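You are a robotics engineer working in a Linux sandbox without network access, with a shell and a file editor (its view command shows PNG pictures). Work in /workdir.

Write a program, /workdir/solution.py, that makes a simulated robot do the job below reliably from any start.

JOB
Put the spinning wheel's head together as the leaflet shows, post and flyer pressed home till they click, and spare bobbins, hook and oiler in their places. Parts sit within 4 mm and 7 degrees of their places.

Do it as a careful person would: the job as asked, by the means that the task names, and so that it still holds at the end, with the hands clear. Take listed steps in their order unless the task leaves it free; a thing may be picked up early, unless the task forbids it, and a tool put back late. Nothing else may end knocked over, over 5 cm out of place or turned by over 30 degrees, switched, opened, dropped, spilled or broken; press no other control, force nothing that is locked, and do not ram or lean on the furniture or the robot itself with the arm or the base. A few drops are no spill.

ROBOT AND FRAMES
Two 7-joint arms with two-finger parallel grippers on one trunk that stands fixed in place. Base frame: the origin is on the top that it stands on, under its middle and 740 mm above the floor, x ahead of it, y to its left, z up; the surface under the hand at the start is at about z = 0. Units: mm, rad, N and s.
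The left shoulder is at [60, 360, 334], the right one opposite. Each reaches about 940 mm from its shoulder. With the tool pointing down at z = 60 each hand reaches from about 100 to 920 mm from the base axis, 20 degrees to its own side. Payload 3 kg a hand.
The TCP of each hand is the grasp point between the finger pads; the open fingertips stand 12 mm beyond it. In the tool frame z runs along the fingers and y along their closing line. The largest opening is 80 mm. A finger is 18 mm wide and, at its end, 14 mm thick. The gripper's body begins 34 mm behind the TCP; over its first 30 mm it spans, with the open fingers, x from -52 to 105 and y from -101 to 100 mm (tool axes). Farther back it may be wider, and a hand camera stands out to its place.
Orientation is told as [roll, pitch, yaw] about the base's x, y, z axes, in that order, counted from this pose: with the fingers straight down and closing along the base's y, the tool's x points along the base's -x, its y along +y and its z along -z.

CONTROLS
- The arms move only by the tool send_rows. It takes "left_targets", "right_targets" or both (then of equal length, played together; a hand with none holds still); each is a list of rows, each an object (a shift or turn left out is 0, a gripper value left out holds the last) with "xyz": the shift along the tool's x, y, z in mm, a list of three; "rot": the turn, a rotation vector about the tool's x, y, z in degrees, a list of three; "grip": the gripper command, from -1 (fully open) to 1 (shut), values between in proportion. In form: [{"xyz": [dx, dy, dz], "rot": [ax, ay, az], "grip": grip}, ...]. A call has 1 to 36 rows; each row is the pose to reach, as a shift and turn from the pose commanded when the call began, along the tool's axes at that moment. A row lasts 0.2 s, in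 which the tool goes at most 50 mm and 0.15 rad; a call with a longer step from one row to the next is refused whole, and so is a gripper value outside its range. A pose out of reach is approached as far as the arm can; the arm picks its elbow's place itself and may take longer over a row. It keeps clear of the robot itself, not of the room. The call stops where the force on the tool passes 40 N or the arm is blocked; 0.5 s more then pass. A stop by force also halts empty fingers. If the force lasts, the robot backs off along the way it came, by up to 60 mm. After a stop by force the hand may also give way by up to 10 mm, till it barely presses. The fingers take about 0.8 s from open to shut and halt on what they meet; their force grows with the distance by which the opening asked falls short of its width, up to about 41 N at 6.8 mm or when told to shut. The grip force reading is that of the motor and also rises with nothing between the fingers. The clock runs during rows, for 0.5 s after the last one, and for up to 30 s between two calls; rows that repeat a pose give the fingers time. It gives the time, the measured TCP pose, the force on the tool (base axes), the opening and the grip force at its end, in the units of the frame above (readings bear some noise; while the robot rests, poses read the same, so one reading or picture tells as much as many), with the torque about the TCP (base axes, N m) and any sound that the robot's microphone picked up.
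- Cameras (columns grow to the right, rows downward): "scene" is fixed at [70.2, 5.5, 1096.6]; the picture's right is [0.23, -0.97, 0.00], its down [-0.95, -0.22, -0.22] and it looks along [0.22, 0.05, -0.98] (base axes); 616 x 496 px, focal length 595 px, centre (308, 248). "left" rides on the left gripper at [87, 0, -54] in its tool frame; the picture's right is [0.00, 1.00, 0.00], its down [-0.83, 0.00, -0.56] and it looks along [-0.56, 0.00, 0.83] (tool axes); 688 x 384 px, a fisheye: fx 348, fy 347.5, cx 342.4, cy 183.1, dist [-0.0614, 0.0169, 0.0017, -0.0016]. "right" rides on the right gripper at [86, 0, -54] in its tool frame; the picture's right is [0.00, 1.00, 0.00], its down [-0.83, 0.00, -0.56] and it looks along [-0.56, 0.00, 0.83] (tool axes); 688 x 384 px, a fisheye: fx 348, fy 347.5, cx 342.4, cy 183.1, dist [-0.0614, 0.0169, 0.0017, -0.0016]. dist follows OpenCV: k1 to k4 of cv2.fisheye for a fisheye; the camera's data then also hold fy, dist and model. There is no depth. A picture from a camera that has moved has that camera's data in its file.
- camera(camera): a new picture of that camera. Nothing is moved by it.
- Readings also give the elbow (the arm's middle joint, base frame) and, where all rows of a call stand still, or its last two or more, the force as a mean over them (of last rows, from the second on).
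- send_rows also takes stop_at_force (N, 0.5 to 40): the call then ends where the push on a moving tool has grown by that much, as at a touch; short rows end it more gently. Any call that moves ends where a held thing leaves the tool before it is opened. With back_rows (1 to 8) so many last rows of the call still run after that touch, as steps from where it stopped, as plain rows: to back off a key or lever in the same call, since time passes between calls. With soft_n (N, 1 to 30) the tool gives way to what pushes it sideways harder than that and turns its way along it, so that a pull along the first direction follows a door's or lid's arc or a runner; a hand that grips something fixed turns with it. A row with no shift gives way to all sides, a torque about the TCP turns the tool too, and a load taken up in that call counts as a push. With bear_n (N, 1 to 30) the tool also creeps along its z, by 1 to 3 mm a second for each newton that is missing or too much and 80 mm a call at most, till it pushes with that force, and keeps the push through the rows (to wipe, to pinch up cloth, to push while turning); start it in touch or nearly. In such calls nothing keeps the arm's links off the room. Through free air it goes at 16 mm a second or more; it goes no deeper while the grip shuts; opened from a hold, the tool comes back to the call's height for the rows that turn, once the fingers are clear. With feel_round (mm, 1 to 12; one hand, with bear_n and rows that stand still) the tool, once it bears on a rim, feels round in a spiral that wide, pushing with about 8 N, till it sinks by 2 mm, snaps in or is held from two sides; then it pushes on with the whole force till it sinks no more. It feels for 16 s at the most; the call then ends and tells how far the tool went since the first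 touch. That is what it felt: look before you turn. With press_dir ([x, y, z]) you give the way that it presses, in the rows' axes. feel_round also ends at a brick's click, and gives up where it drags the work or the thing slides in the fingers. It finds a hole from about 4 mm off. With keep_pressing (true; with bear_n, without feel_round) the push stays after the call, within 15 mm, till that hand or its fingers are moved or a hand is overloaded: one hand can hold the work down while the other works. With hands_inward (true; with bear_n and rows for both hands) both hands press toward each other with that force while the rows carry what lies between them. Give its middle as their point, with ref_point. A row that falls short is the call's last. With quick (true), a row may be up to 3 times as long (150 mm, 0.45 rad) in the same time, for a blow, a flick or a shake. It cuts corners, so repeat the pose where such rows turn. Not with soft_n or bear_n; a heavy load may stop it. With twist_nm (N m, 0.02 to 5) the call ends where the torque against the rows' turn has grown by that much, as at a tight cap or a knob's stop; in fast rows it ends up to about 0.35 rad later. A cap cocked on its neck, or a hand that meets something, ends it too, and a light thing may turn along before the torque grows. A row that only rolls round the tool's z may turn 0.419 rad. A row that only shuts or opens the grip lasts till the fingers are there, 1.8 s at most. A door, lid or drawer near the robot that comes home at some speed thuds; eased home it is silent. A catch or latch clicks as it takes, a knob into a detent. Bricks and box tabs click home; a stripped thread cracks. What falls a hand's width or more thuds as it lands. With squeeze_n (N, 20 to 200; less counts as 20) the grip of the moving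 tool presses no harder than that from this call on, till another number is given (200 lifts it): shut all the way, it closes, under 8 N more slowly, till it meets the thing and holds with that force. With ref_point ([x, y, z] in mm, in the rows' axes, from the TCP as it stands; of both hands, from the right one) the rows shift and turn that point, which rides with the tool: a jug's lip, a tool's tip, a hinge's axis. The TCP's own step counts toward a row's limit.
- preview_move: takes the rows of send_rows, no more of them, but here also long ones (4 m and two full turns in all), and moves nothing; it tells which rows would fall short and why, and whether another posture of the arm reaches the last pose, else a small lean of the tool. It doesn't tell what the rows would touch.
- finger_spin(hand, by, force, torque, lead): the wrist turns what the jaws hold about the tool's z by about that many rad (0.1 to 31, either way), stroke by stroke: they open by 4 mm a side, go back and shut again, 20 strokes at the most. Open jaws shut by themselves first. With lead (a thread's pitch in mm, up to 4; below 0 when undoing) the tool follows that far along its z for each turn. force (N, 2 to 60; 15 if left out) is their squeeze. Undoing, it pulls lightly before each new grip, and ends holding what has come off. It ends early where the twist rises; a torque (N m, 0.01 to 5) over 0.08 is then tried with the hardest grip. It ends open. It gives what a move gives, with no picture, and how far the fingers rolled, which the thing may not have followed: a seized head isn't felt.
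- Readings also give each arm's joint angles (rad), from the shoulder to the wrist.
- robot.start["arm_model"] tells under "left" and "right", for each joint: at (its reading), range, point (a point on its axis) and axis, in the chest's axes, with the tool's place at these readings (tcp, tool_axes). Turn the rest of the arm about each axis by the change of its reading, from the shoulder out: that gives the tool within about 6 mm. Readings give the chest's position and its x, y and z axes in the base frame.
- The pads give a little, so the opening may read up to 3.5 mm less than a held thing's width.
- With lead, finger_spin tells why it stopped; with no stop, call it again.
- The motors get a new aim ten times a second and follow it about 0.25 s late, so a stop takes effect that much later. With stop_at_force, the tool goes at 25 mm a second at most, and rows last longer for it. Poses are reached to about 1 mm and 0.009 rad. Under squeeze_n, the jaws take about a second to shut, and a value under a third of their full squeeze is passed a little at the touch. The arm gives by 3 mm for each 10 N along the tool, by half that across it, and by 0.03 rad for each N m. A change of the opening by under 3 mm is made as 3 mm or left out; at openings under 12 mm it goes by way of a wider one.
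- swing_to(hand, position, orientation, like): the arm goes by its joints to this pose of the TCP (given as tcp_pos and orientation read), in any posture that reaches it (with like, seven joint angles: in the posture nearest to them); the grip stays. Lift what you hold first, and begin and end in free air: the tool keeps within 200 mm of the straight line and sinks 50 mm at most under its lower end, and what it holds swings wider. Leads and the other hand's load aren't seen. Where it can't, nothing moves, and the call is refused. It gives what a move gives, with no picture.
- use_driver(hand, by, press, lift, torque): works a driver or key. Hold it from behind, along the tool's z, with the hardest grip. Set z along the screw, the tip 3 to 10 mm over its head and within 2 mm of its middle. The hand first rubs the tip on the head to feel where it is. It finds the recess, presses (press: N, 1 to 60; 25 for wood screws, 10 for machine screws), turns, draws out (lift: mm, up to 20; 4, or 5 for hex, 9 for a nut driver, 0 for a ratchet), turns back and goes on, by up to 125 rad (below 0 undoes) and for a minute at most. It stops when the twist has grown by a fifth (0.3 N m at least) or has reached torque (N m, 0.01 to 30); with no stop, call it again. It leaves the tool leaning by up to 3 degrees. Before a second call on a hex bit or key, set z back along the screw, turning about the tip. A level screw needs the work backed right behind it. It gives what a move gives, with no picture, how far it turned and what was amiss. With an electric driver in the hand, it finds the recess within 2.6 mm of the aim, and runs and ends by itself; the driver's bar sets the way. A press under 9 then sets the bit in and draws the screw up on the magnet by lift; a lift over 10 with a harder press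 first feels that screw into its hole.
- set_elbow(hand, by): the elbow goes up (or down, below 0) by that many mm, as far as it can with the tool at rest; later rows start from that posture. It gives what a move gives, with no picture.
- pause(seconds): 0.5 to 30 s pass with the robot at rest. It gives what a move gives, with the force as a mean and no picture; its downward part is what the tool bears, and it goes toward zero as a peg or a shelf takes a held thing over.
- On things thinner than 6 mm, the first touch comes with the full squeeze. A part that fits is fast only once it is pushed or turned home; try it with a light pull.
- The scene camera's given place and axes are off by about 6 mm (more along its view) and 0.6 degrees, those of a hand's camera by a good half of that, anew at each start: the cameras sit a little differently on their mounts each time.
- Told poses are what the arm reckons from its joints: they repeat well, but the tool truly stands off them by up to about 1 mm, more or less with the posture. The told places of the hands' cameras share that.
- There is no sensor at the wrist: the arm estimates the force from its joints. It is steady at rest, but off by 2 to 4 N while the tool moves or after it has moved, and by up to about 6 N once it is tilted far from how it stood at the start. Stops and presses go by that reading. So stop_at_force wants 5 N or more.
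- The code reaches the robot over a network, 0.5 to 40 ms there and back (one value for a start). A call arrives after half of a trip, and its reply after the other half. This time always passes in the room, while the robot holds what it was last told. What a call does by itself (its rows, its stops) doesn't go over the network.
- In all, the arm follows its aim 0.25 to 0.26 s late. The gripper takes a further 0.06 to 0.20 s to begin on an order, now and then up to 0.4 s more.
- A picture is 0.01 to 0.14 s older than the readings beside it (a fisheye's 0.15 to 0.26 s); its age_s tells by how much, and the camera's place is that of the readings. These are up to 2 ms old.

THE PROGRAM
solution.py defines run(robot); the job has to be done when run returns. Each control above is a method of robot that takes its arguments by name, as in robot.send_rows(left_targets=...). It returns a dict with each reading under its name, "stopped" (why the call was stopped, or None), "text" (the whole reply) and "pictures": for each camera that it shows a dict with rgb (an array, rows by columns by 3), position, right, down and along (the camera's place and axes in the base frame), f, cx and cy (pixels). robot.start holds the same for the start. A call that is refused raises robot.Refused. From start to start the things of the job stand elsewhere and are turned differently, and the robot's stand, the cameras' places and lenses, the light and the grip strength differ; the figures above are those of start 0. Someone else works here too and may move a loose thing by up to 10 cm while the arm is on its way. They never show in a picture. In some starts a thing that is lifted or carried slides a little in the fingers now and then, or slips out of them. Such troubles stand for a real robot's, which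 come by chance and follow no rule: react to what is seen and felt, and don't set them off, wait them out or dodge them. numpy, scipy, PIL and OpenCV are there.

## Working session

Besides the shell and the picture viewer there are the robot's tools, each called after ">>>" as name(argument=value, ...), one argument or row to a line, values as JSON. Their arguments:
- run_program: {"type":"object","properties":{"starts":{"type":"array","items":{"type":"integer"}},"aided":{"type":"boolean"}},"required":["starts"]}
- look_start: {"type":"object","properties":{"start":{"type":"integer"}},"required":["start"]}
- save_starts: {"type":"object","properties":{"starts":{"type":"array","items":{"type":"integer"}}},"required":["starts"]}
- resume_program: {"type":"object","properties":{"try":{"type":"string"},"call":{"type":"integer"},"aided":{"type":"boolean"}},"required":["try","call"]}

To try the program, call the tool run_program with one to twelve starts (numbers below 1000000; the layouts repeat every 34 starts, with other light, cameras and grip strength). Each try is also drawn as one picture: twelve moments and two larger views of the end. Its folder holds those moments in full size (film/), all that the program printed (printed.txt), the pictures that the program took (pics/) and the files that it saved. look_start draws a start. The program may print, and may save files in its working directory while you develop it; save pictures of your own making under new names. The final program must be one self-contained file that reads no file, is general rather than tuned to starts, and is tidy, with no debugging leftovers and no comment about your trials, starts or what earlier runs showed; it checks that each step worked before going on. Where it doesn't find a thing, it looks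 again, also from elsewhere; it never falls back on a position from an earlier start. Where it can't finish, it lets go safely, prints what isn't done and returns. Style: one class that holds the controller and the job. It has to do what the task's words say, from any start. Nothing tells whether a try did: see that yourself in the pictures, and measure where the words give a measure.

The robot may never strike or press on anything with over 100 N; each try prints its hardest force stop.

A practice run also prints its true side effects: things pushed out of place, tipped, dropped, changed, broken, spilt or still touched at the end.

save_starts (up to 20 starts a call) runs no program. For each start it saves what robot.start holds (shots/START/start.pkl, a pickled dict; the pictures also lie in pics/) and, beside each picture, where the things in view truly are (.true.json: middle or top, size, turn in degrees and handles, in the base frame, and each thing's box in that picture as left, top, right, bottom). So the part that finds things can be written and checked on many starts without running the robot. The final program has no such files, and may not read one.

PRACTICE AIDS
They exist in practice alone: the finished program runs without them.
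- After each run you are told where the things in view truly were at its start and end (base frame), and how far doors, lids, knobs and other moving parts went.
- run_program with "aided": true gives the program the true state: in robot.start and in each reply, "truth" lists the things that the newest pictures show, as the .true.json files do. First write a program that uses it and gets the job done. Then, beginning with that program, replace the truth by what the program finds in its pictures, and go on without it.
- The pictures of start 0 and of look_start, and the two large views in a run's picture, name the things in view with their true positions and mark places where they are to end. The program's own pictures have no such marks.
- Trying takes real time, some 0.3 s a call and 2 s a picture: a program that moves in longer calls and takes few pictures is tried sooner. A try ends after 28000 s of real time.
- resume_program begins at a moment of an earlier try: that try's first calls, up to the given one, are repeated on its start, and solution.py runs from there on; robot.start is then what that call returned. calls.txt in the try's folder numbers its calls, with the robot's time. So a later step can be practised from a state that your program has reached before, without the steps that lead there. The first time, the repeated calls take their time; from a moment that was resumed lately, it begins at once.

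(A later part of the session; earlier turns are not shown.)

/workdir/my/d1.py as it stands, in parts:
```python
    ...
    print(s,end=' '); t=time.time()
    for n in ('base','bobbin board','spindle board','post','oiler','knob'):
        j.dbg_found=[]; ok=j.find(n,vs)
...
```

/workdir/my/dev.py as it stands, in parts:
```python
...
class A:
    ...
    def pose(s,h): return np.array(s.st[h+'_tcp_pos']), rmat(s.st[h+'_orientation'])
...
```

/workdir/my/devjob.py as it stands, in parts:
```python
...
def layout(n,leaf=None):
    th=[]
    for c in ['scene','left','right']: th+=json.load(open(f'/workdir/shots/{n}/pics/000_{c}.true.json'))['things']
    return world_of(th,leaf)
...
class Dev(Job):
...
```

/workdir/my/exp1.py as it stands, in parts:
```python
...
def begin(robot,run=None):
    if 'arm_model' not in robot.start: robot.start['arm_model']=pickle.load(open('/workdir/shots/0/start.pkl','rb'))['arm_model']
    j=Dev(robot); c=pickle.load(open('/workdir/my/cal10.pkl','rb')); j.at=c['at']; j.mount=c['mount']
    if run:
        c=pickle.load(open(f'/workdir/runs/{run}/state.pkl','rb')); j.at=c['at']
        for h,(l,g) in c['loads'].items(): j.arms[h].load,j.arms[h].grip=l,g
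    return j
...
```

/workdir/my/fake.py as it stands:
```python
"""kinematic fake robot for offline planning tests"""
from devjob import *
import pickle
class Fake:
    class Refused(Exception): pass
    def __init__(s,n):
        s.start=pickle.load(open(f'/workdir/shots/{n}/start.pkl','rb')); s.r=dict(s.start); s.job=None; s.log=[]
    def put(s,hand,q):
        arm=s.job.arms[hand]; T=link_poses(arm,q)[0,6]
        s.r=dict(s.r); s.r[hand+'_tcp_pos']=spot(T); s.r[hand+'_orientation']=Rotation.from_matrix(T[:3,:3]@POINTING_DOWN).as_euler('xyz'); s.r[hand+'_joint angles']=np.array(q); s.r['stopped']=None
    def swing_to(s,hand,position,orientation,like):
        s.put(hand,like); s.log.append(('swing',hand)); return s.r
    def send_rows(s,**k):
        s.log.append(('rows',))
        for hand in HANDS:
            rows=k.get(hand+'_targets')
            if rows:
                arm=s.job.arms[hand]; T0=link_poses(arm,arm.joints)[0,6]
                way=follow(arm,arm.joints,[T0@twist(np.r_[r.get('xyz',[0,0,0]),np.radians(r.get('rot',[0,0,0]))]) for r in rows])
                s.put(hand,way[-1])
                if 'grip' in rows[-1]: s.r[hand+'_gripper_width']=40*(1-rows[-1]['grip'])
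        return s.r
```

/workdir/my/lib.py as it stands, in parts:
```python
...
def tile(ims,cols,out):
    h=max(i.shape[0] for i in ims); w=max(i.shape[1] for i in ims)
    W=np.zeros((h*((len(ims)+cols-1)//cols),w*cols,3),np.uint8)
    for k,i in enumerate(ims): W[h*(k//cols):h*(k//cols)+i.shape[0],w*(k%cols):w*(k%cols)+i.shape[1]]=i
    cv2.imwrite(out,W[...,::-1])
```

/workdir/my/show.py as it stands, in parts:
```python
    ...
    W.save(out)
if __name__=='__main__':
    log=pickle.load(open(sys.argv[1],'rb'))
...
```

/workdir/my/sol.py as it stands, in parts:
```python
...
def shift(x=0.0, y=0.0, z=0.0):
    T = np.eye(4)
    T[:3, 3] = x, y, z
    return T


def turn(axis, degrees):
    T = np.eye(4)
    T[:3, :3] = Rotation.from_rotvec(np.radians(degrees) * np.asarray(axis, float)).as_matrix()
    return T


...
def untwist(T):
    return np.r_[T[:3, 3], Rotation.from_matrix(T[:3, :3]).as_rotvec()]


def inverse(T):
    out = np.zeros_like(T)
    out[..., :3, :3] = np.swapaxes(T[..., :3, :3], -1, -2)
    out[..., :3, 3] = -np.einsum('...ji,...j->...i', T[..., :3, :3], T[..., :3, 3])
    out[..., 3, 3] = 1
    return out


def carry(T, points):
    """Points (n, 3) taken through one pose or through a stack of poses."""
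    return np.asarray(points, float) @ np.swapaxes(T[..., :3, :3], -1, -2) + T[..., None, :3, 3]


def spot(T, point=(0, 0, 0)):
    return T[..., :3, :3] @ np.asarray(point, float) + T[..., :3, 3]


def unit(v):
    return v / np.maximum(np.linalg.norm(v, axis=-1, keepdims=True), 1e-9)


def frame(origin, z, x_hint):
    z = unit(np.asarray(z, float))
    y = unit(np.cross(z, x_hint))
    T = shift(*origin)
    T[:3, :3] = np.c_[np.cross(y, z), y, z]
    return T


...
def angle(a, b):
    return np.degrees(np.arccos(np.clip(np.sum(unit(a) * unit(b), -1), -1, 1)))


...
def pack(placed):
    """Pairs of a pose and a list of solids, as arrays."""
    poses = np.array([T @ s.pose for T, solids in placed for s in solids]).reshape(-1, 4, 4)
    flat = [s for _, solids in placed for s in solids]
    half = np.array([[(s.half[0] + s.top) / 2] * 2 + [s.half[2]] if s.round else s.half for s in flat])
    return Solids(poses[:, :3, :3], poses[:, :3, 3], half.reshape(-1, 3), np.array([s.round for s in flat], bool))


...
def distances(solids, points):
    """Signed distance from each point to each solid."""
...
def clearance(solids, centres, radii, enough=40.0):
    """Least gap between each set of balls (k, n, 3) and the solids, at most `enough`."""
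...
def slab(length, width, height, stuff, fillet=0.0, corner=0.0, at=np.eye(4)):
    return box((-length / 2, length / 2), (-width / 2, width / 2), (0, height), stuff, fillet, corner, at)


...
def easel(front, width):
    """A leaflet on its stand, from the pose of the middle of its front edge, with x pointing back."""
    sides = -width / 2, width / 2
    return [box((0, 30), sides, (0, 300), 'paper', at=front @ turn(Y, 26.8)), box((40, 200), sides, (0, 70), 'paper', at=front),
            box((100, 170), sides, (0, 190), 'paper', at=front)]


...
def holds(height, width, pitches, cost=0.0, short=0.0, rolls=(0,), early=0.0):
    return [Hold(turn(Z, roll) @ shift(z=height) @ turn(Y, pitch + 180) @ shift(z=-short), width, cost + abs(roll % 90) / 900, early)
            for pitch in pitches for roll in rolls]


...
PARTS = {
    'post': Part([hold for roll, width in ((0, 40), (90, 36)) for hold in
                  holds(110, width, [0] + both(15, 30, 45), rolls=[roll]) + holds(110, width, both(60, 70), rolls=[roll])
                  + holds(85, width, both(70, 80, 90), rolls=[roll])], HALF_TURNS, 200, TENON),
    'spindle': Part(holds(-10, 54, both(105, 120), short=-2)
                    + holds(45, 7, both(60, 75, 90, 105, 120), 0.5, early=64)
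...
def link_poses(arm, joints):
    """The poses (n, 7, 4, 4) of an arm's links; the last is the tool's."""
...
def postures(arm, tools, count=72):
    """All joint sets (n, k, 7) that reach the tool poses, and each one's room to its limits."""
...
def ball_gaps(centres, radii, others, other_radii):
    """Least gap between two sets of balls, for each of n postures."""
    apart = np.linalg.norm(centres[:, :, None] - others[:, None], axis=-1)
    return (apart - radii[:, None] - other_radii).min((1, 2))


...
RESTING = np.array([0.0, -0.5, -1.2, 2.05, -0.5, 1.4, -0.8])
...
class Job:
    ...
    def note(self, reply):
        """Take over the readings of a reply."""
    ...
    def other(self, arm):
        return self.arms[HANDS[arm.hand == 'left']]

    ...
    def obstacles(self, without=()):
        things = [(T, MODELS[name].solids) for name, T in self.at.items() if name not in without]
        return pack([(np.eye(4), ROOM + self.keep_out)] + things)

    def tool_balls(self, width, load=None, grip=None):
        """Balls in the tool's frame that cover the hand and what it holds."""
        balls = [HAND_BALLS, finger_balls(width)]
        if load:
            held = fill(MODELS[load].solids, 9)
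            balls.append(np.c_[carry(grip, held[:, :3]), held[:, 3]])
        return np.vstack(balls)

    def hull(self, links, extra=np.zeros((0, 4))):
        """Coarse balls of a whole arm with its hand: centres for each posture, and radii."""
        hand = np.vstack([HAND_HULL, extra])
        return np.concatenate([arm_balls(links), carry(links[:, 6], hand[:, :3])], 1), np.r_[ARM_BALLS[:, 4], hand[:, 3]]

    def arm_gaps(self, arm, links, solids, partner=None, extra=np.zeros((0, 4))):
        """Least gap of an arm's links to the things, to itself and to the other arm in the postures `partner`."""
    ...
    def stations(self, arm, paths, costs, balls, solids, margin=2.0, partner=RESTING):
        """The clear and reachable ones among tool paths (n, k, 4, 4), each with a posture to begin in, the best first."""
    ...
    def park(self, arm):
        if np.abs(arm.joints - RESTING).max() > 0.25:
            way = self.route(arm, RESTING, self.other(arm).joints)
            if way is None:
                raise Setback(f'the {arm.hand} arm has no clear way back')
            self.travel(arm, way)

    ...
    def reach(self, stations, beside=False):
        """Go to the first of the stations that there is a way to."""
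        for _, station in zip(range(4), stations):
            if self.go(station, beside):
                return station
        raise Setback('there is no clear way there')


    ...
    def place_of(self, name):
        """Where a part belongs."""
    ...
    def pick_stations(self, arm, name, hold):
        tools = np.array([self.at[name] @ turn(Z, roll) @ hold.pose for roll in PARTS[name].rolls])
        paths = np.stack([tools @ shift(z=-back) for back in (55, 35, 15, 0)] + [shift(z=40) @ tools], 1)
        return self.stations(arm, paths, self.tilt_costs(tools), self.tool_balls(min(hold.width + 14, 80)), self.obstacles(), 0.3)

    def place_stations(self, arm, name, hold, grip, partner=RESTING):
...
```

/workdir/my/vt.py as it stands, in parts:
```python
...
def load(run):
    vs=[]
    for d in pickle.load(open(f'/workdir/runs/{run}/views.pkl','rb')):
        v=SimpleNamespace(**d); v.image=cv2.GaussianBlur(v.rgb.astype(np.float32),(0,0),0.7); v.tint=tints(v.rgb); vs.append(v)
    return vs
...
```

View /workdir/my/v.png

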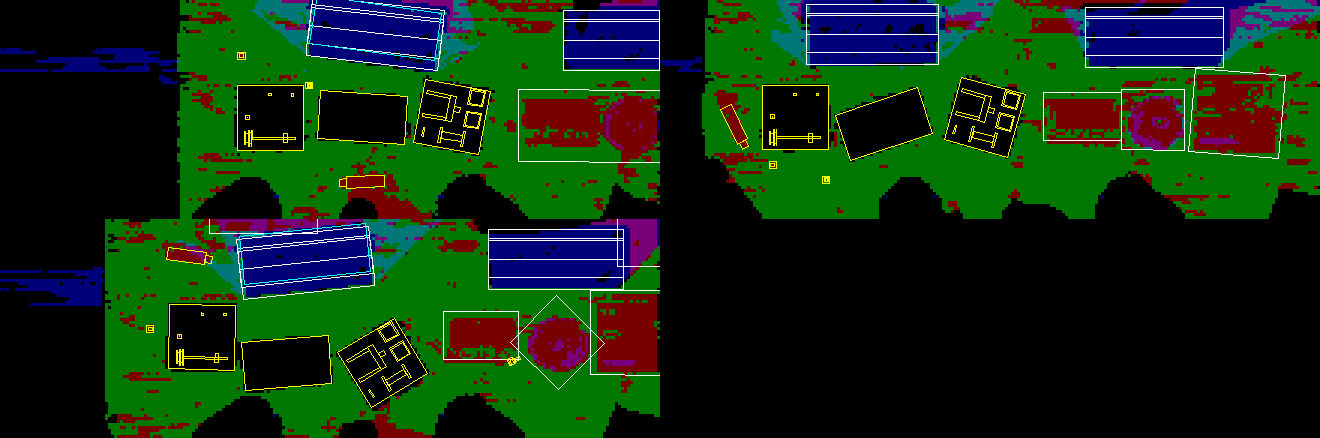

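```bash
cd /workdir/my
cat > f1.py <<'E'
from devjob import *
from fake import Fake
def world(n):
    f=Fake(n); j=Job(f); f.job=j; leaf=[]; j.at=layout(n,leaf); j.keep_out=leaf
    if not leaf: j.keep_out=easel(shift(525,j.at['base'][1,3]+60),420)
    if n==8: j.at['knob']=shift(124,499,18)
    b=j.at['bobbin board']; j.keep_out.append(slab(200,500,105,'other',at=shift(330,b[1,3]-190-250)))
    for a in j.arms.values(): f.put(a.hand,RESTING)
    j.note(f.r); return j
if __name__=='__main__':
  for n in map(int,sys.argv[1].split(',')):
    j=world(n); b=j.at['base']; t=time.time(); print('%2d (%d,%d,%d)'%(n,b[0,3],b[1,3],np.degrees(np.arctan2(b[1,0],b[0,0]))),end=' ')
    for name,part in PARTS.items():
        if name in j.at:
            out=''
            for arm in j.arms.values():
                pk=[next(j.pick_stations(arm,name,h),None) is not None for h in part.holds]
                pl=[next(j.place_stations(arm,name,h,inverse(h.pose)),None) is not None for h in part.holds]
                both_=sum(a and b for a,b in zip(pk,pl))
                out+=arm.hand[0].upper() if both_ else ('x' if any(pk) and any(pl) else 'p' if any(pk) else 'q' if any(pl) else '-')
            print(name[:2]+name.split()[-1][0]*(' ' in name)+':'+out+('!' if out==out.lower() else ''),end=' ')
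        j.at[name]=j.place_of(name)
    print('%.0fs'%(time.time()-t),flush=True)
E
export OMP_NUM_THREADS=1 OPENBLAS_NUM_THREADS=1; python3 f1.py $(seq -s, 0 16) > o1.txt & python3 f1.py $(seq -s, 17 33) > o2.txt; wait; cat o1.txt o2.txt
```

```text
 0 (284,15,-171) po:Lq sp:LR wa:LR emb:LR fl:LR kn:LR inp:LR oup:LR reb:LR grb:LR oi:LR ho:LR 18s
 1 (185,-92,78) po:LR sp:LR wa:LR emb:LR fl:qR kn:qR inp:LR oup:LR reb:LR grb:qR oi:pp! ho:LR 14s
 2 (337,36,-94) po:qq! sp:LR wa:LR emb:qq! fl:LR kn:LR inp:LR oup:LR reb:LR grb:LR oi:LR ho:LR 15s
 3 (333,-14,-94) po:LR sp:LR wa:LR emb:LR fl:LR kn:LR inp:LR oup:LR reb:LR grb:LR oi:LR ho:LR 21s
 4 (307,447,-84) po:Lq sp:L- wa:q-! emb:LR fl:xR kn:Lq inp:Lq oup:Lq reb:Lp grb:LR oi:L- ho:L- 14s
 5 (281,-82,179) po:LR sp:LR wa:LR emb:qR fl:qR kn:LR inp:LR oup:LR reb:qR grb:qR oi:LR ho:LR 15s
 6 (309,448,109) po:Lq sp:Lq wa:Lp emb:Lp fl:Lp kn:Lq inp:Lq oup:L- reb:pp! grb:Lp oi:Lq ho:Lq 13s
 7 (288,-52,-111) po:qq! sp:LR wa:qq! emb:LR fl:LR kn:LR inp:LR oup:LR reb:LR grb:LR oi:LR ho:LR 18s
 8 (248,240,-85) po:Lq sp:L- wa:LR emb:LR fl:LR kn:Lq inp:Lq oup:LR reb:LR grb:LR oi:Lq ho:Lq 14s
 9 (302,-226,-2) po:LR sp:LR wa:LR emb:qR fl:qR kn:LR inp:LR oup:LR reb:qR grb:qR oi:LR ho:LR 18s
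10 (228,10,-103) po:LR sp:LR wa:LR emb:Lq fl:LR kn:Lq inp:LR oup:LR reb:LR grb:LR oi:LR ho:LR 22s
11 (302,131,22) po:Lq sp:LR wa:LR emb:LR fl:LR kn:qq! inp:LR oup:LR reb:LR grb:LR oi:LR ho:Lq 24s
12 (276,253,-80) po:Lq sp:L- wa:LR emb:LR fl:LR kn:Lq inp:Lq oup:LR reb:LR grb:LR oi:Lq ho:Lq 18s
13 (256,-108,-83) po:qq! sp:LR wa:qq! emb:LR fl:Lx kn:LR inp:LR oup:LR reb:LR grb:qR oi:LR ho:LR 20s
14 (265,-90,-22) po:LR sp:LR wa:LR emb:LR fl:LR kn:LR inp:LR oup:LR reb:LR grb:LR oi:LR ho:LR 18s
15 (296,109,-178) po:qq! sp:Lq wa:LR emb:LR fl:LR kn:LR inp:Lq oup:LR reb:LR grb:LR oi:Lq ho:Lq 16s
16 (243,-45,124) po:Lq sp:LR wa:qq! emb:LR fl:LR kn:LR inp:LR oup:LR reb:LR grb:LR oi:LR ho:LR 19s
17 (307,-151,-85) po:qx! sp:LR wa:qq! emb:qq! fl:qR kn:LR inp:LR oup:LR reb:LR grb:qR oi:LR ho:LR 18s
18 (296,240,-77) po:Lq sp:L- wa:LR emb:LR fl:LR inp:Lq oup:LR reb:LR grb:LR oi:Lq ho:Lq 12s
19 (305,236,-88) po:xq! sp:L- wa:qq! emb:LR fl:LR kn:xq! inp:Lq oup:Lq reb:LR grb:LR oi:LR ho:Lq 13s
20 (302,247,-88) po:LR sp:L- wa:LR emb:LR fl:LR kn:Lq inp:Lq oup:LR reb:LR grb:LR oi:Lq ho:Lq 15s
21 (229,105,1) po:qq! sp:qR wa:LR emb:Lq fl:LR kn:LR inp:LR oup:LR reb:LR grb:LR oi:Lq ho:LR 20s
22 (317,-149,91) po:xR sp:LR wa:LR emb:qR fl:qR kn:LR inp:LR oup:LR reb:qR grb:qR oi:LR ho:LR 18s
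23 (308,-71,170) po:LR sp:LR wa:LR emb:qq! fl:LR kn:LR inp:LR oup:LR reb:LR grb:LR oi:LR ho:LR 16s
24 (247,-37,-175) po:qq! sp:LR wa:LR emb:LR fl:LR kn:LR inp:LR oup:LR reb:LR grb:LR oi:LR ho:LR 17s
25 (255,-109,8) po:LR sp:LR wa:LR emb:Lq fl:LR kn:LR inp:LR oup:LR reb:LR grb:LR oi:xR ho:LR 18s
26 (297,338,176) po:qq! sp:Lq wa:qq! emb:pp! fl:pp! kn:Lq inp:Lq oup:pq! reb:LR grb:pR oi:Lq ho:Lq 14s
27 (229,-91,17) po:xx! sp:Lp wa:LR emb:LR fl:LR kn:LR inp:LR oup:LR reb:LR grb:LR oi:LR ho:LR 19s
28 (313,240,-18) po:qq! sp:Lq wa:LR emb:LR fl:LR kn:Lq inp:Lq oup:LR reb:LR grb:LR oi:p-! ho:Lq 23s
29 (217,-48,51) po:LR sp:LR wa:qq! emb:LR fl:LR kn:LR inp:LR oup:LR reb:LR grb:LR oi:LR ho:LR 21s
30 (250,-137,24) po:Lq sp:LR wa:qq! emb:xR fl:LR kn:LR inp:LR oup:LR reb:LR grb:LR oi:LR ho:LR 19s
31 (265,165,-3) po:Lq sp:qR wa:LR emb:LR fl:LR kn:Lq inp:LR oup:LR reb:LR grb:LR oi:p-! ho:Lx 18s
32 (257,48,-162) po:Lq sp:LR wa:qq! emb:qq! fl:LR kn:LR inp:LR oup:LR reb:LR grb:LR ho:LR 19s
33 (227,53,-35) po:Lq sp:LR wa:LR emb:LR fl:LR kn:qq! inp:LR oup:LR reb:LR grb:LR oi:LR ho:LR 22s
```

```bash
cd /workdir/my; cat > f2.py <<'E'
"""f2.py pick|place n:part ... what blocks"""
from f1 import *
from collections import Counter
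def blockers(j,paths,balls,without):
    groups={'room%d'%i:[(np.eye(4),[s])] for i,s in enumerate(ROOM)}; groups['keep']=[(np.eye(4),j.keep_out)]
    groups.update({n:[(T,MODELS[n].solids)] for n,T in j.at.items() if n not in without})
    c=carry(paths,balls[:,:3]).reshape(-1,3); r=np.tile(balls[:,3],len(paths)); out={}
    for n,g in groups.items():
        d=distances(pack(g),c).min(1)-r; k=d.argmin()
        if d[k]<.3: b=k%len(balls); out[n]=(round(float(d[k]),1),'fing' if b>=len(HAND_BALLS) else 'cam' if balls[b,0]>30 else 'box' if balls[b,0]<-30 else 'body')
    return out
mode=sys.argv[1]
for a in sys.argv[2:]:
    n,name=a.split(':'); j=world(int(n)); name=[p for p in PARTS if p.startswith(name)][0]
    for p in PARTS:
        if p==name: break
        j.at[p]=j.place_of(p)
    T=j.at[name] if mode=='pick' else j.place_of(name); print('==',a,spot(T).round(),'axis',T[:3,2].round(2)); res=[]
    for h in PARTS[name].holds:
        for roll in PARTS[name].rolls:
            tool=T@turn(Z,roll)@h.pose
            if angle(tool[:3,2],-Z)>100: continue
            if mode=='pick': paths=np.array([tool@shift(z=-b) for b in (55,35,15,0)]+[shift(z=40)@tool]); b=blockers(j,paths,j.tool_balls(min(h.width+14,80)),())
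            else: paths=np.array([T@shift(z=z)@turn(Z,roll)@h.pose for z in np.linspace(PARTS[name].entry+15,h.early,5)]+[tool@shift(z=-50)]); b=blockers(j,paths,j.tool_balls(h.width+8),[name])
            ik=''
            for arm in j.arms.values():
                q,room=postures(arm,paths[[0,3,4]]); ok=room>.05
                if not ok.any(1).all(): ik+='-'
                else:
                    g=j.arm_gaps(arm,link_poses(arm,q[1][ok[1]]),j.obstacles(),RESTING).max(); ik+=arm.hand[0] if g>7 else 'g'
            res.append((sum(v[0] for v in b.values()),ik,b,round(angle(h.pose[:3,2],-Z)*np.sign(h.pose[2,0]+1e-9)),round(h.pose[2,3]),roll,round(angle(tool[:3,2],-Z))))
    print('   free:',Counter(r[1] for r in res if not r[2]))
    for r in sorted([r for r in res if r[2] and set(r[1])&set('lr')],key=lambda r:-r[0])[:3]: print('  ',r[1:])
E
python3 f2.py pick 2:post 7:post 13:post 15:post 21:post 24:post 26:post 28:post 4:wa 7:wa 13:wa 16:wa 17:wa 26:wa 29:wa 30:wa 32:wa 2:em 17:em 23:em 32:em 11:kn 19:kn 33:kn
```

```text
== 2:post [156.  97.  18.] axis [-0.45 -0.89  0.  ]
   free: Counter()
   ('lr', {'room2': (0.2, 'body'), 'room3': (-16.8, 'body')}, 90, 85, 180, 0)
   ('lr', {'room2': (0.2, 'body'), 'room3': (-16.8, 'body')}, -90, 85, 0, 0)
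   ('lr', {'room2': (-8.9, 'body'), 'room3': (-27.3, 'body')}, 80, 85, 180, 10)
== 7:post [362. 419.  18.] axis [-0.99  0.14  0.  ]
   free: Counter({'--': 4})
   ('l-', {'spindle': (-1.6, 'body')}, 80, 85, 180, 10)
   ('l-', {'spindle': (-1.6, 'body')}, -80, 85, 0, 10)
   ('l-', {'spindle': (-2.6, 'body')}, 90, 85, 180, 0)
== 13:post [393. -68.  18.] axis [0.02 1.   0.  ]
   free: Counter()
   ('lr', {'keep': (-5.6, 'body')}, 90, 85, 180, 0)
   ('lr', {'keep': (-5.6, 'body')}, -90, 85, 0, 0)
   ('lr', {'keep': (-7.1, 'body')}, 80, 85, 180, 10)
== 15:post [225. 302.  18.] axis [-0.57 -0.82  0.  ]
   free: Counter()
   ('lr', {'base': (-10.3, 'fing')}, -45, 110, 0, 45)
   ('lr', {'room0': (-15.1, 'cam'), 'base': (-10.3, 'fing')}, 45, 110, 180, 45)
== 21:post [262. 482.  18.] axis [-0.99  0.14  0.  ]
   free: Counter({'g-': 4})
== 24:post [129. 147.  18.] axis [-0.78  0.63  0.  ]
   free: Counter({'gg': 1})
== 26:post [117. 572.  18.] axis [-0.5  -0.87  0.  ]
   free: Counter()
== 28:post [145. 746.  18.] axis [ 0.91 -0.42  0.  ]
   free: Counter()
   ('l-', {'spindle': (-6.1, 'body')}, 90, 85, 180, 0)
   ('l-', {'spindle': (-6.1, 'body')}, -90, 85, 0, 0)
   ('l-', {'spindle': (-6.4, 'body')}, 80, 85, 180, 10)
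== 4:wa [178. 250.  25.] axis [-0.07 -1.    0.  ]
   free: Counter({'gg': 3})
   ('-r', {'bobbin board': (-6.9, 'fing'), 'flyer': (-1.4, 'fing')}, 75, 7, 165, 21)
   ('-r', {'bobbin board': (-6.9, 'fing'), 'empty bobbin': (-4.5, 'box'), 'flyer': (-1.4, 'fing')}, -75, 7, 345, 21)
   ('-r', {'bobbin board': (-12.9, 'fing'), 'flyer': (-8.3, 'fing')}, 90, 5, 150, 30)
== 7:wa [ 245. -308.   25.] axis [ 0.22 -0.97  0.  ]
   free: Counter({'gg': 3})
   ('lr', {'bobbin board': (-12.9, 'fing'), 'flyer': (-8.3, 'fing')}, 90, 5, 150, 30)
   ('lr', {'bobbin board': (-12.9, 'fing'), 'flyer': (-8.3, 'fing')}, -90, 5, 330, 30)
   ('lr', {'bobbin board': (-12.8, 'fing'), 'empty bobbin': (-1.9, 'box'), 'flyer': (-10.0, 'fing')}, -75, 7, 330, 33)
== 13:wa [ 259. -339.   25.] axis [ 0. -1.  0.]
   free: Counter({'gg': 3})
   ('l-', {'bobbin board': (-7.2, 'fing'), 'flyer': (-1.0, 'fing')}, 90, 5, 165, 15)
   ('l-', {'bobbin board': (-7.2, 'fing'), 'flyer': (-1.0, 'fing')}, -90, 5, 345, 15)
   ('lr', {'bobbin board': (-12.9, 'fing'), 'flyer': (-8.3, 'fing')}, 90, 5, 150, 30)
== 16:wa [ 239. -333.   25.] axis [ 0.45 -0.89  0.  ]
   free: Counter({'gg': 3})
   ('l-', {'bobbin board': (-6.9, 'fing'), 'flyer': (-1.4, 'fing')}, 75, 7, 165, 21)
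   ('l-', {'bobbin board': (-6.9, 'fing'), 'empty bobbin': (-4.5, 'box'), 'flyer': (-1.4, 'fing')}, -75, 7, 345, 21)
   ('lr', {'bobbin board': (-12.9, 'fing'), 'flyer': (-8.3, 'fing')}, 90, 5, 150, 30)
== 17:wa [ 216. -350.   25.] axis [-0.16 -0.99  0.  ]
   free: Counter()
   ('-r', {'room0': (-15.6, 'body'), 'bobbin board': (-29.0, 'body'), 'flyer': (-24.5, 'body')}, 90, 5, 135, 45)
   ('-r', {'room0': (-15.6, 'body'), 'bobbin board': (-29.0, 'body'), 'flyer': (-24.5, 'body')}, -90, 5, 315, 45)
   ('-r', {'room0': (-18.2, 'body'), 'bobbin board': (-29.2, 'body'), 'empty bobbin': (-0.2, 'box'), 'flyer': (-24.4, 'body')}, -75, 7, 315, 47)
== 26:wa [147.  90.  25.] axis [ 0.63 -0.78  0.  ]
   free: Counter()
   ('lr', {'bobbin board': (-7.2, 'fing'), 'flyer': (-1.0, 'fing')}, 90, 5, 165, 15)
   ('lr', {'bobbin board': (-7.2, 'fing'), 'flyer': (-1.0, 'fing')}, -90, 5, 345, 15)
   ('lr', {'bobbin board': (-6.9, 'fing'), 'flyer': (-1.4, 'fing')}, 75, 7, 165, 21)
== 29:wa [ 250. -306.   25.] axis [ 0.26 -0.97  0.  ]
   free: Counter({'gg': 3})
   ('l-', {'bobbin board': (-7.2, 'fing'), 'flyer': (-1.0, 'fing')}, 90, 5, 165, 15)
   ('l-', {'bobbin board': (-7.2, 'fing'), 'flyer': (-1.0, 'fing')}, -90, 5, 345, 15)
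   ('l-', {'bobbin board': (-6.9, 'fing'), 'flyer': (-1.4, 'fing')}, 75, 7, 165, 21)
== 30:wa [ 234. -336.   25.] axis [ 0.14 -0.99  0.  ]
   free: Counter()
   ('lr', {'bobbin board': (-12.9, 'fing'), 'flyer': (-8.3, 'fing')}, 90, 5, 150, 30)
   ('lr', {'bobbin board': (-12.9, 'fing'), 'flyer': (-8.3, 'fing')}, -90, 5, 330, 30)
   ('-r', {'bobbin board': (-12.8, 'fing'), 'empty bobbin': (-1.9, 'box'), 'flyer': (-10.0, 'fing')}, -75, 7, 330, 33)
== 32:wa [ 172. -246.   25.] axis [ 0.48 -0.87  0.  ]
   free: Counter()
   ('lr', {'room0': (-15.6, 'body'), 'bobbin board': (-29.0, 'body'), 'flyer': (-24.5, 'body')}, 90, 5, 135, 45)
   ('lr', {'room0': (-15.6, 'body'), 'bobbin board': (-29.0, 'body'), 'flyer': (-24.5, 'body')}, -90, 5, 315, 45)
   ('lr', {'room0': (-18.2, 'body'), 'bobbin board': (-29.2, 'body'), 'empty bobbin': (-0.2, 'box'), 'flyer': (-24.4, 'body')}, -75, 7, 315, 47)
== 2:em [ 221. -311.   46.] axis [ 0.17 -0.98  0.  ]
   free: Counter({'g-': 4})
== 17:em [ 202. -446.   46.] axis [-0.16 -0.99  0.  ]
   free: Counter({'--': 2, 'gg': 2})
== 23:em [ 229. -356.   46.] axis [-0.1  -0.99  0.  ]
   free: Counter({'g-': 4})
== 32:em [ 221. -331.   46.] axis [ 0.48 -0.87  0.  ]
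   free: Counter()
== 11:kn [183. 415.  18.] axis [0. 0. 1.]
   free: Counter({'g-': 9, '--': 9, '-g': 5, 'gg': 3})
   ('l-', {'spindle board': (-15.1, 'cam')}, -45, 17, 15, 45)
   ('l-', {'spindle board': (-15.1, 'cam')}, -45, 17, 30, 45)
   ('l-', {'spindle board': (-15.1, 'cam')}, -45, 17, 45, 45)
== 19:kn [459. 407.  18.] axis [0. 0. 1.]
   free: Counter({'l-': 14, 'g-': 8})
   ('l-', {'outer pin': (-0.5, 'body')}, 60, 17, 300, 60)
   ('l-', {'keep': (-1.1, 'cam')}, 0, 16, 45, 0)
   ('l-', {'outer pin': (-1.3, 'cam')}, 15, 16, 210, 15)
== 33:kn [445. 124.  11.] axis [-1. -0.  0.]
   free: Counter()
   ('lg', {'room0': (-2.9, 'fing'), 'oiler': (-9.1, 'fing')}, 60, 17, 180, 30)
   ('lg', {'room0': (-2.9, 'fing'), 'oiler': (-9.1, 'fing')}, -60, 17, 0, 30)
   ('lr', {'room0': (-2.7, 'fing'), 'base': (-5.5, 'body'), 'oiler': (-6.2, 'fing')}, -45, 17, 0, 45)
```

```bash
cd /workdir/my; cat > f3.py <<'E'
from f1 import *
def parts(j,arm,q):
    links=link_poses(arm,q); centres,radii=j.hull(links); link=np.r_[ARM_LINK,np.full(len(radii)-len(ARM_LINK),7)]
    moving,upper,lower=(link>1)&(link<7),link<3,link>4
    forearm=(link==4)&(np.r_[ARM_BALLS[:,3],np.zeros(len(radii)-len(ARM_LINK))]<-100)
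    o=j.hull(link_poses(j.other(arm),RESTING))[0]
    return np.c_[clearance(j.obstacles(),centres[:,moving],radii[moving]),ball_gaps(centres[:,upper],radii[upper],centres[:,lower],radii[lower]),clearance(FEET,centres[:,lower],radii[lower]),15+ball_gaps(centres[:,forearm],radii[forearm],centres[:,link==7],radii[link==7]),ball_gaps(centres,radii,o,radii)-20]
for n,name,hi,rolls in ((7,'washer',0,(0,180)),(7,'washer',1,(0,180)),(32,'washer',0,(0,180)),(32,'washer',1,(0,180)),(2,'empty bobbin',0,(0,180,165,195)),(2,'empty bobbin',1,(0,180))):
    j=world(n); h=PARTS[name].holds[hi]
    for roll in rolls:
        tool=j.at[name]@turn(Z,roll)@h.pose
        if tool[2,2]>0: continue
        print(n,name,roll,spot(tool),tool[:3,0],'toolgap',clearance(j.obstacles(),carry(tool[None],j.tool_balls(h.width+14)[:,:3]),j.tool_balls(h.width+14)[:,3]))
        for arm in j.arms.values():
            q,room=postures(arm,tool[None],144); q=q[0][room[0]>.03]
            if len(q): P=parts(j,arm,q); k=P.min(1).argmax(); print('   ',arm.hand,len(q),P[k].round(),q[k])
print(j.arms['left'].low,j.arms['left'].high)
E
python3 f3.py
```

```text
7 washer 180 [ 246.01 -313.05   33.  ] [ 0.22 -0.97  0.  ] toolgap [1.]
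    left 42 [-14. 286. -17. 242.  16.] [ 1.87  1.06 -0.72  1.5   0.82  0.9  -3.61]
    right 40 [ 40.  36. -17. 217. 438.] [ 0.47  0.24  0.1   2.88  2.37 -0.03 -3.61]
7 washer 0 [ 246.01 -313.05   33.  ] [-0.22  0.97 -0.  ] toolgap [1.]
    left 50 [-10. 286. -17. 212.  16.] [ 1.85  1.04 -0.68  1.51  0.78  0.88 -0.45]
    right 55 [ 40.  36. -17. 230. 455.] [-0.46  0.21  0.27  2.97 -2.08  0.06 -3.06]
32 washer 180 [ 174.88 -250.37   33.  ] [ 0.48 -0.87  0.  ] toolgap [-20.11]
    left 62 [-27. 286. -46. 230.  -9.] [ 2.41  1.33 -1.2   1.81  1.41  1.16 -3.53]
    right 21 [ 25.  11. -46. 218. 348.] [ 1.09  0.22 -0.03  2.94  2.59  0.01 -3.61]
32 washer 0 [ 174.88 -250.37   33.  ] [-0.48  0.87 -0.  ] toolgap [-20.11]
    left 60 [-34. 286. -46. 200.  -9.] [ 2.36  1.23 -1.12  1.81  1.31  1.07 -0.37]
    right 31 [ 25.  11. -46. 238. 420.] [ 0.26  0.21  0.13  2.97 -2.45  0.04 -2.38]
2 empty bobbin 180 [ 220.67 -310.68   45.7 ] [ 0.17 -0.98  0.  ] toolgap [-13.28]
    left 42 [ -9. 286. -40. 243. -10.] [ 1.89  0.99 -0.68  1.56  0.75  0.87 -3.61]
    right 21 [ 40.  10. -40. 216. 427.] [ 0.42  0.16  0.2   2.94  2.47 -0.05 -3.61]
2 empty bobbin 165 [ 220.67 -310.68   45.7 ] [ 0.17 -0.98  0.  ] toolgap [1.64]
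    left 38 [ 30. 286. -20. 244.   3.] [ 1.44  0.86 -0.19  1.55  0.55  0.85 -3.61]
    right 57 [ 30.  23. -20. 199. 441.] [-0.47  0.5   0.92  2.79  2.3  -0.44 -3.61]
2 empty bobbin 195 [ 220.67 -310.68   45.7 ] [ 0.17 -0.98  0.  ] toolgap [-33.13]
    left 51 [-37. 286. -55. 238. -17.] [ 2.23  1.33 -1.12  1.54  1.04  1.01 -3.61]
2 empty bobbin 0 [ 220.67 -310.68   45.7 ] [-0.17  0.98 -0.  ] toolgap [-13.28]
    left 52 [-31. 286. -40. 209. -10.] [ 1.98  1.06 -0.81  1.55  0.9   0.94 -0.53]
    right 35 [ 40.  10. -40. 233. 447.] [ 0.1   0.15 -0.17  2.97 -2.37 -0.04 -2.58]
[-2.86 -1.73 -2.86  0.1  -2.86 -0.58 -3.65] [2.86 1.73 2.86 3.   2.86 3.12 2.08]
```

```bash
cd /workdir/my; python3 f2.py place 1:oil 28:oil 31:oil 6:red 26:emp 26:fly 26:outer 26:green 27:post 19:kn
```

```text
== 1:oil [ 117. -195.   10.] axis [0. 0. 1.]
   free: Counter({'g-': 5, 'gg': 2, 'gr': 1})
   ('lr', {'red bobbin': (-10.7, 'body')}, 45, 42, 60, 45)
   ('lr', {'red bobbin': (-10.7, 'body')}, -45, 42, 240, 45)
   ('gr', {'spindle': (-13.9, 'body')}, 0, 50, 180, 0)
== 28:oil [218. 318.  10.] axis [0. 0. 1.]
   free: Counter({'-g': 4, 'gg': 3, '--': 2, 'g-': 1})
   ('l-', {'red bobbin': (-10.7, 'body')}, 45, 42, 60, 45)
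   ('l-', {'red bobbin': (-10.7, 'body')}, -45, 42, 240, 45)
   ('l-', {'red bobbin': (-11.0, 'body')}, 60, 42, 60, 60)
== 31:oil [153. 216.  10.] axis [0. 0. 1.]
   free: Counter({'-g': 6, 'gg': 3})
   ('lg', {'empty bobbin': (-5.3, 'cam'), 'flyer': (-10.1, 'cam')}, 0, 50, 150, 0)
   ('lg', {'spindle': (-17.7, 'cam'), 'post': (-3.8, 'cam')}, 0, 50, 105, 0)
   ('lg', {'spindle': (-2.7, 'cam'), 'washer': (-4.3, 'cam'), 'empty bobbin': (-6.4, 'cam'), 'post': (-15.3, 'cam'), 'knob': (-4.2, 'cam')}, 0, 50, 135, 0)
== 6:red [258. 457.  72.] axis [0. 0. 1.]
   free: Counter({'--': 28, '-g': 16, 'l-': 1})
   ('l-', {'empty bobbin': (-0.1, 'box')}, 30, 42, 270, 30)
   ('l-', {'flyer': (-6.0, 'fing')}, 30, 42, 240, 30)
   ('l-', {'outer pin': (-6.8, 'body')}, 45, 22, 45, 45)
== 26:emp [294. 378. 126.] axis [-1.    0.07  0.  ]
   free: Counter({'--': 8, 'l-': 6, '-r': 1})
   ('l-', {'post': (-0.8, 'box')}, 105, 8, 240, 61)
   ('-r', {'room6': (-1.3, 'box')}, -90, 0, 345, 15)
   ('-r', {'room6': (-1.5, 'box')}, -90, 0, 300, 60)
== 26:fly [252. 381. 126.] axis [-1.    0.07  0.  ]
   free: Counter({'-g': 5, '--': 2})
   ('-r', {'empty bobbin': (-0.1, 'cam')}, -108, 32, 0, 18)
   ('-r', {'empty bobbin': (-0.1, 'cam'), 'post': (-1.0, 'cam')}, -108, 32, 0, 21)
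== 26:outer [189. 300.  69.] axis [0. 0. 1.]
   free: Counter({'-g': 29, 'gg': 5, '-r': 4, 'g-': 1})
   ('-r', {'flyer': (-0.9, 'body')}, -30, 40, 315, 30)
   ('-r', {'flyer': (-3.8, 'body')}, -30, 40, 0, 30)
   ('lr', {'flyer': (-5.6, 'body')}, 45, 40, 135, 45)
== 26:green [189. 300.  72.] axis [0. 0. 1.]
   free: Counter({'-g': 29, '-r': 6, 'gg': 2, 'g-': 1})
   ('-r', {'empty bobbin': (0.2, 'body'), 'flyer': (0.1, 'fing')}, -15, 42, 330, 15)
   ('-r', {'empty bobbin': (-0.9, 'body'), 'flyer': (-0.1, 'fing')}, -30, 42, 330, 30)
   ('-r', {'red bobbin': (-2.6, 'cam')}, -30, 42, 0, 30)
== 27:post [ 183. -147.   30.] axis [0. 0. 1.]
   free: Counter({'lr': 34, 'gr': 8, '-r': 6, 'l-': 4, 'gg': 2, 'lg': 2, '-g': 1, '--': 1})
   ('lr', {'room7': (-2.9, 'body')}, 80, 85, 180, 80)
   ('lr', {'base': (-9.2, 'cam')}, -80, 85, 180, 80)
   ('lr', {'room7': (-2.9, 'body'), 'base': (-6.7, 'cam')}, -80, 85, 0, 80)
== 19:kn [263. 295. 158.] axis [0. 0. 1.]
   free: Counter({'-r': 87, 'lr': 43, '-g': 32, 'l-': 16, '--': 10, 'gr': 2, 'gg': 2})
   ('lr', {'empty bobbin': (-3.8, 'cam')}, -45, 17, 165, 45)
   ('lr', {'empty bobbin': (-3.8, 'cam')}, -45, 17, 195, 45)
   ('lr', {'empty bobbin': (-6.1, 'cam')}, -45, 17, 180, 45)
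```

```bash
cd /workdir; cat > solution.py <<'E'
import sys; sys.path.insert(0,'/workdir/my')
from exp1 import *
def run(robot):
    j=begin(robot); L,R=j.arms['left'],j.arms['right']; j.park(L); out=[]
    foot=np.array([60,360,0.]); rad=unit(np.array([1,-1,0.]))
    for yaw in (0,45,90,135,180):
        def tool(r,z,tilt):
            return frame(foot+r*rad+z*Z,Z,rad)@turn(Y,tilt)@turn(Z,yaw)@turn(X,180)
        T=tool(330,300,0)
        j.reach(j.stations(R,np.array([[T,tool(250,200,0)]]),[0],j.tool_balls(80),j.obstacles(),5))
        for z,tilt in ((30,0),(70,0),(110,0),(200,0),(50,30),(130,30),(130,60)):
            Ts=[tool(260,z,tilt)]+[tool(r,z,tilt) for r in np.arange(240,65,-5)]
            cs=[untwist(inverse(R.aim)@T) for T in Ts]
            t=robot.preview_move(right_targets=[{'xyz':c[:3].tolist(),'rot':np.degrees(c[3:]).tolist()} for c in cs])['text']
            out.append((yaw,z,tilt,Ts,R.joints,t))
    pickle.dump(out,open('probe.pkl','wb'))
E
python3 -c "import ast;ast.parse(open('solution.py').read())"
```

```text
(no output)
```

>>> run_program(
  starts=[0],
  aided=true,
)

```text
start 0: the program crashed; ended at 0 s after 0 calls; force stops 0; side effects: none; picture: runs/019_start0/film.png
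truly, at the start (base frame, mm): spinning head base middle [284.0, 15.0, 15.0], turned -171.0 degrees; whorl spindle middle [248.0, 305.0, 47.0], turned -10.0 degrees; leather washer middle [244.0, -182.0, 25.0], turned -177.0 degrees; empty bobbin middle [250.0, -279.0, 46.0], turned -177.0 degrees; tension knob middle [107.0, 211.0, 20.0], turned 160.0 degrees; blue threading hook middle [315.0, 383.0, 61.0], turned -88.0 degrees; yellow oiler middle [429.0, 174.0, 40.0], turned -45.0 degrees; steel bobbin pin middle [396.0, 236.0, 65.0], turned -88.0 degrees; red wool bobbin middle [320.0, -333.0, 63.0], turned -87.0 degrees; steel bobbin pin middle [393.0, 311.0, 65.0], turned -88.0 degrees; green wool bobbin middle [395.0, -330.0, 63.0], turned -87.0 degrees; bearing post middle [304.0, 533.0, 18.0], turned 176.0 degrees; wooden flyer middle [340.0, -225.0, 38.0], turned 90.0 degrees; spinning head leaflet middle [618.0, 8.0, 133.0], turned -89.0 degrees; bobbin board middle [315.0, -263.0, 18.0], turned -87.0 degrees; spindle parts board middle [316.0, 308.0, 25.0], turned -88.0 degrees
truly, at the end (base frame, mm): spinning head base middle [284.0, 15.0, 15.0], turned -171.0 degrees; whorl spindle middle [248.0, 305.0, 47.0], turned -10.0 degrees; leather washer middle [244.0, -182.0, 25.0], turned -177.0 degrees; empty bobbin middle [250.0, -279.0, 46.0], turned -177.0 degrees; tension knob middle [107.0, 211.0, 20.0], turned 160.0 degrees; blue threading hook middle [315.0, 383.0, 61.0], turned -88.0 degrees; yellow oiler middle [429.0, 174.0, 40.0], turned -45.0 degrees; steel bobbin pin middle [396.0, 236.0, 65.0], turned -88.0 degrees; red wool bobbin middle [320.0, -333.0, 63.0], turned -87.0 degrees; steel bobbin pin middle [393.0, 311.0, 65.0],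 turned -88.0 degrees; green wool bobbin middle [395.0, -330.0, 63.0], turned -87.0 degrees; bearing post middle [304.0, 533.0, 18.0], turned 176.0 degrees; wooden flyer middle [340.0, -225.0, 38.0], turned 90.0 degrees; spinning head leaflet middle [618.0, 8.0, 133.0], turned -89.0 degrees; bobbin board middle [315.0, -263.0, 18.0], turned -87.0 degrees; spindle parts board middle [316.0, 308.0, 25.0], turned -88.0 degrees
Traceback (most recent call last):
  File "solution.py", line 4, in run
    j=begin(robot); L,R=j.arms['left'],j.arms['right']; j.park(L); out=[]
                                                        ~~~~~~^^^
  File "/workdir/my/sol.py", line 960, in park
    way = self.route(arm, RESTING, self.other(arm).joints)
  File "/workdir/my/sol.py", line 888, in route
    solids, balls = self.obstacles(), self.tool_balls(arm.width, arm.load, arm.grip)
                    ~~~~~~~~~~~~~~^^
  File "/workdir/my/sol.py", line 812, in obstacles
    things = [(T, MODELS[name].solids) for name, T in self.at.items() if name not in without]
                  ~~~~~~^^^^^^
KeyError: 'leaflet'
```

```bash
cd /workdir; sed -i "s/j.at=c\['at'\]; j.mount=c\['mount'\]/j.at=c['at']; j.mount=c['mount']; j.at.pop('leaflet',0); layout(0,j.keep_out)/" my/exp1.py
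cat > my/ft.py <<'E'
"""run solution.py on the kinematic fake first"""
import sys,runpy; sys.path.insert(0,'/workdir/my')
import devjob; from fake import Fake
f=Fake(int(sys.argv[1])); init=devjob.Dev.__init__
def patched(s,r): init(s,r); f.job=s
devjob.Dev.__init__=patched; f.preview_move=lambda **k:{'text':''}
runpy.run_path('/workdir/solution.py')['run'](f); print('ok',len(f.log))
E
mkdir -p /tmp/w; cd /tmp/w; python3 /workdir/my/ft.py 0
```

```text
ok 7
```

>>> run_program(
  starts=[0],
  aided=true,
)

```text
start 0: the program ran to its end; ended at 21 s after 43 calls; force stops 0; side effects: none; picture: runs/020_start0/film.png
truly, at the start (base frame, mm): spinning head base middle [284.0, 15.0, 15.0], turned -171.0 degrees; whorl spindle middle [248.0, 305.0, 47.0], turned -10.0 degrees; leather washer middle [244.0, -182.0, 25.0], turned -177.0 degrees; empty bobbin middle [250.0, -279.0, 46.0], turned -177.0 degrees; tension knob middle [107.0, 211.0, 20.0], turned 160.0 degrees; blue threading hook middle [315.0, 383.0, 61.0], turned -88.0 degrees; yellow oiler middle [429.0, 174.0, 40.0], turned -45.0 degrees; steel bobbin pin middle [396.0, 236.0, 65.0], turned -88.0 degrees; red wool bobbin middle [320.0, -333.0, 63.0], turned -87.0 degrees; steel bobbin pin middle [393.0, 311.0, 65.0], turned -88.0 degrees; green wool bobbin middle [395.0, -330.0, 63.0], turned -87.0 degrees; bearing post middle [304.0, 533.0, 18.0], turned 176.0 degrees; wooden flyer middle [340.0, -225.0, 38.0], turned 90.0 degrees; spinning head leaflet middle [618.0, 8.0, 133.0], turned -89.0 degrees; bobbin board middle [315.0, -263.0, 18.0], turned -87.0 degrees; spindle parts board middle [316.0, 308.0, 25.0], turned -88.0 degrees
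truly, at the end (base frame, mm): spinning head base middle [284.0, 15.0, 15.0], turned -171.0 degrees; whorl spindle middle [248.0, 305.0, 47.0], turned -10.0 degrees; leather washer middle [244.0, -182.0, 25.0], turned -177.0 degrees; empty bobbin middle [250.0, -279.0, 46.0], turned -177.0 degrees; tension knob middle [107.0, 211.0, 20.0], turned 160.0 degrees; blue threading hook middle [315.0, 383.0, 61.0], turned -88.0 degrees; yellow oiler middle [429.0, 174.0, 40.0], turned -45.0 degrees; steel bobbin pin middle [396.0, 236.0, 65.0], turned -88.0 degrees; red wool bobbin middle [320.0, -333.0, 63.0], turned -87.0 degrees; steel bobbin pin middle [393.0, 311.0, 65.0], turned -88.0 degrees; green wool bobbin middle [395.0, -330.0, 63.0], turned -87.0 degrees; bearing post middle [304.0, 533.0, 18.0], turned 176.0 degrees; wooden flyer middle [340.0, -225.0, 38.0], turned 90.0 degrees; spindle parts board middle [316.0, 308.0, 25.0], turned -88.0 degrees; spinning head leaflet middle [618.0, 8.0, 133.0], turned -89.0 degrees
```

```bash
cd /workdir/my; python3 - <<'E'
import pickle
o=pickle.load(open('../runs/020_start0/probe.pkl','rb'))
for k in (0,14): print(o[k][:3],o[k][-1][:900]); print()
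E
```

```text
(0, 30, 0) right hand would fall short: row 20, 21, 22, 23, 24, 25, 26, 27, 28, 29, 30, 31, 32, 33, 34, 35, 36 (row 20: the arm would meet the robot's body; short by 8.0 mm and 0.0 rad; no clear posture reaches the last pose from here)

(90, 30, 0) right hand would fall short: row 10, 11, 12, 13, 14, 15, 16, 17, 18, 19, 20, 21, 22, 23, 24, 25, 26, 27, 28, 29, 30, 31, 32, 33, 34, 35, 36 (row 10: the arm would meet the robot's body; short by 5.0 mm and 0.0 rad; no clear posture reaches the last pose from here)
```

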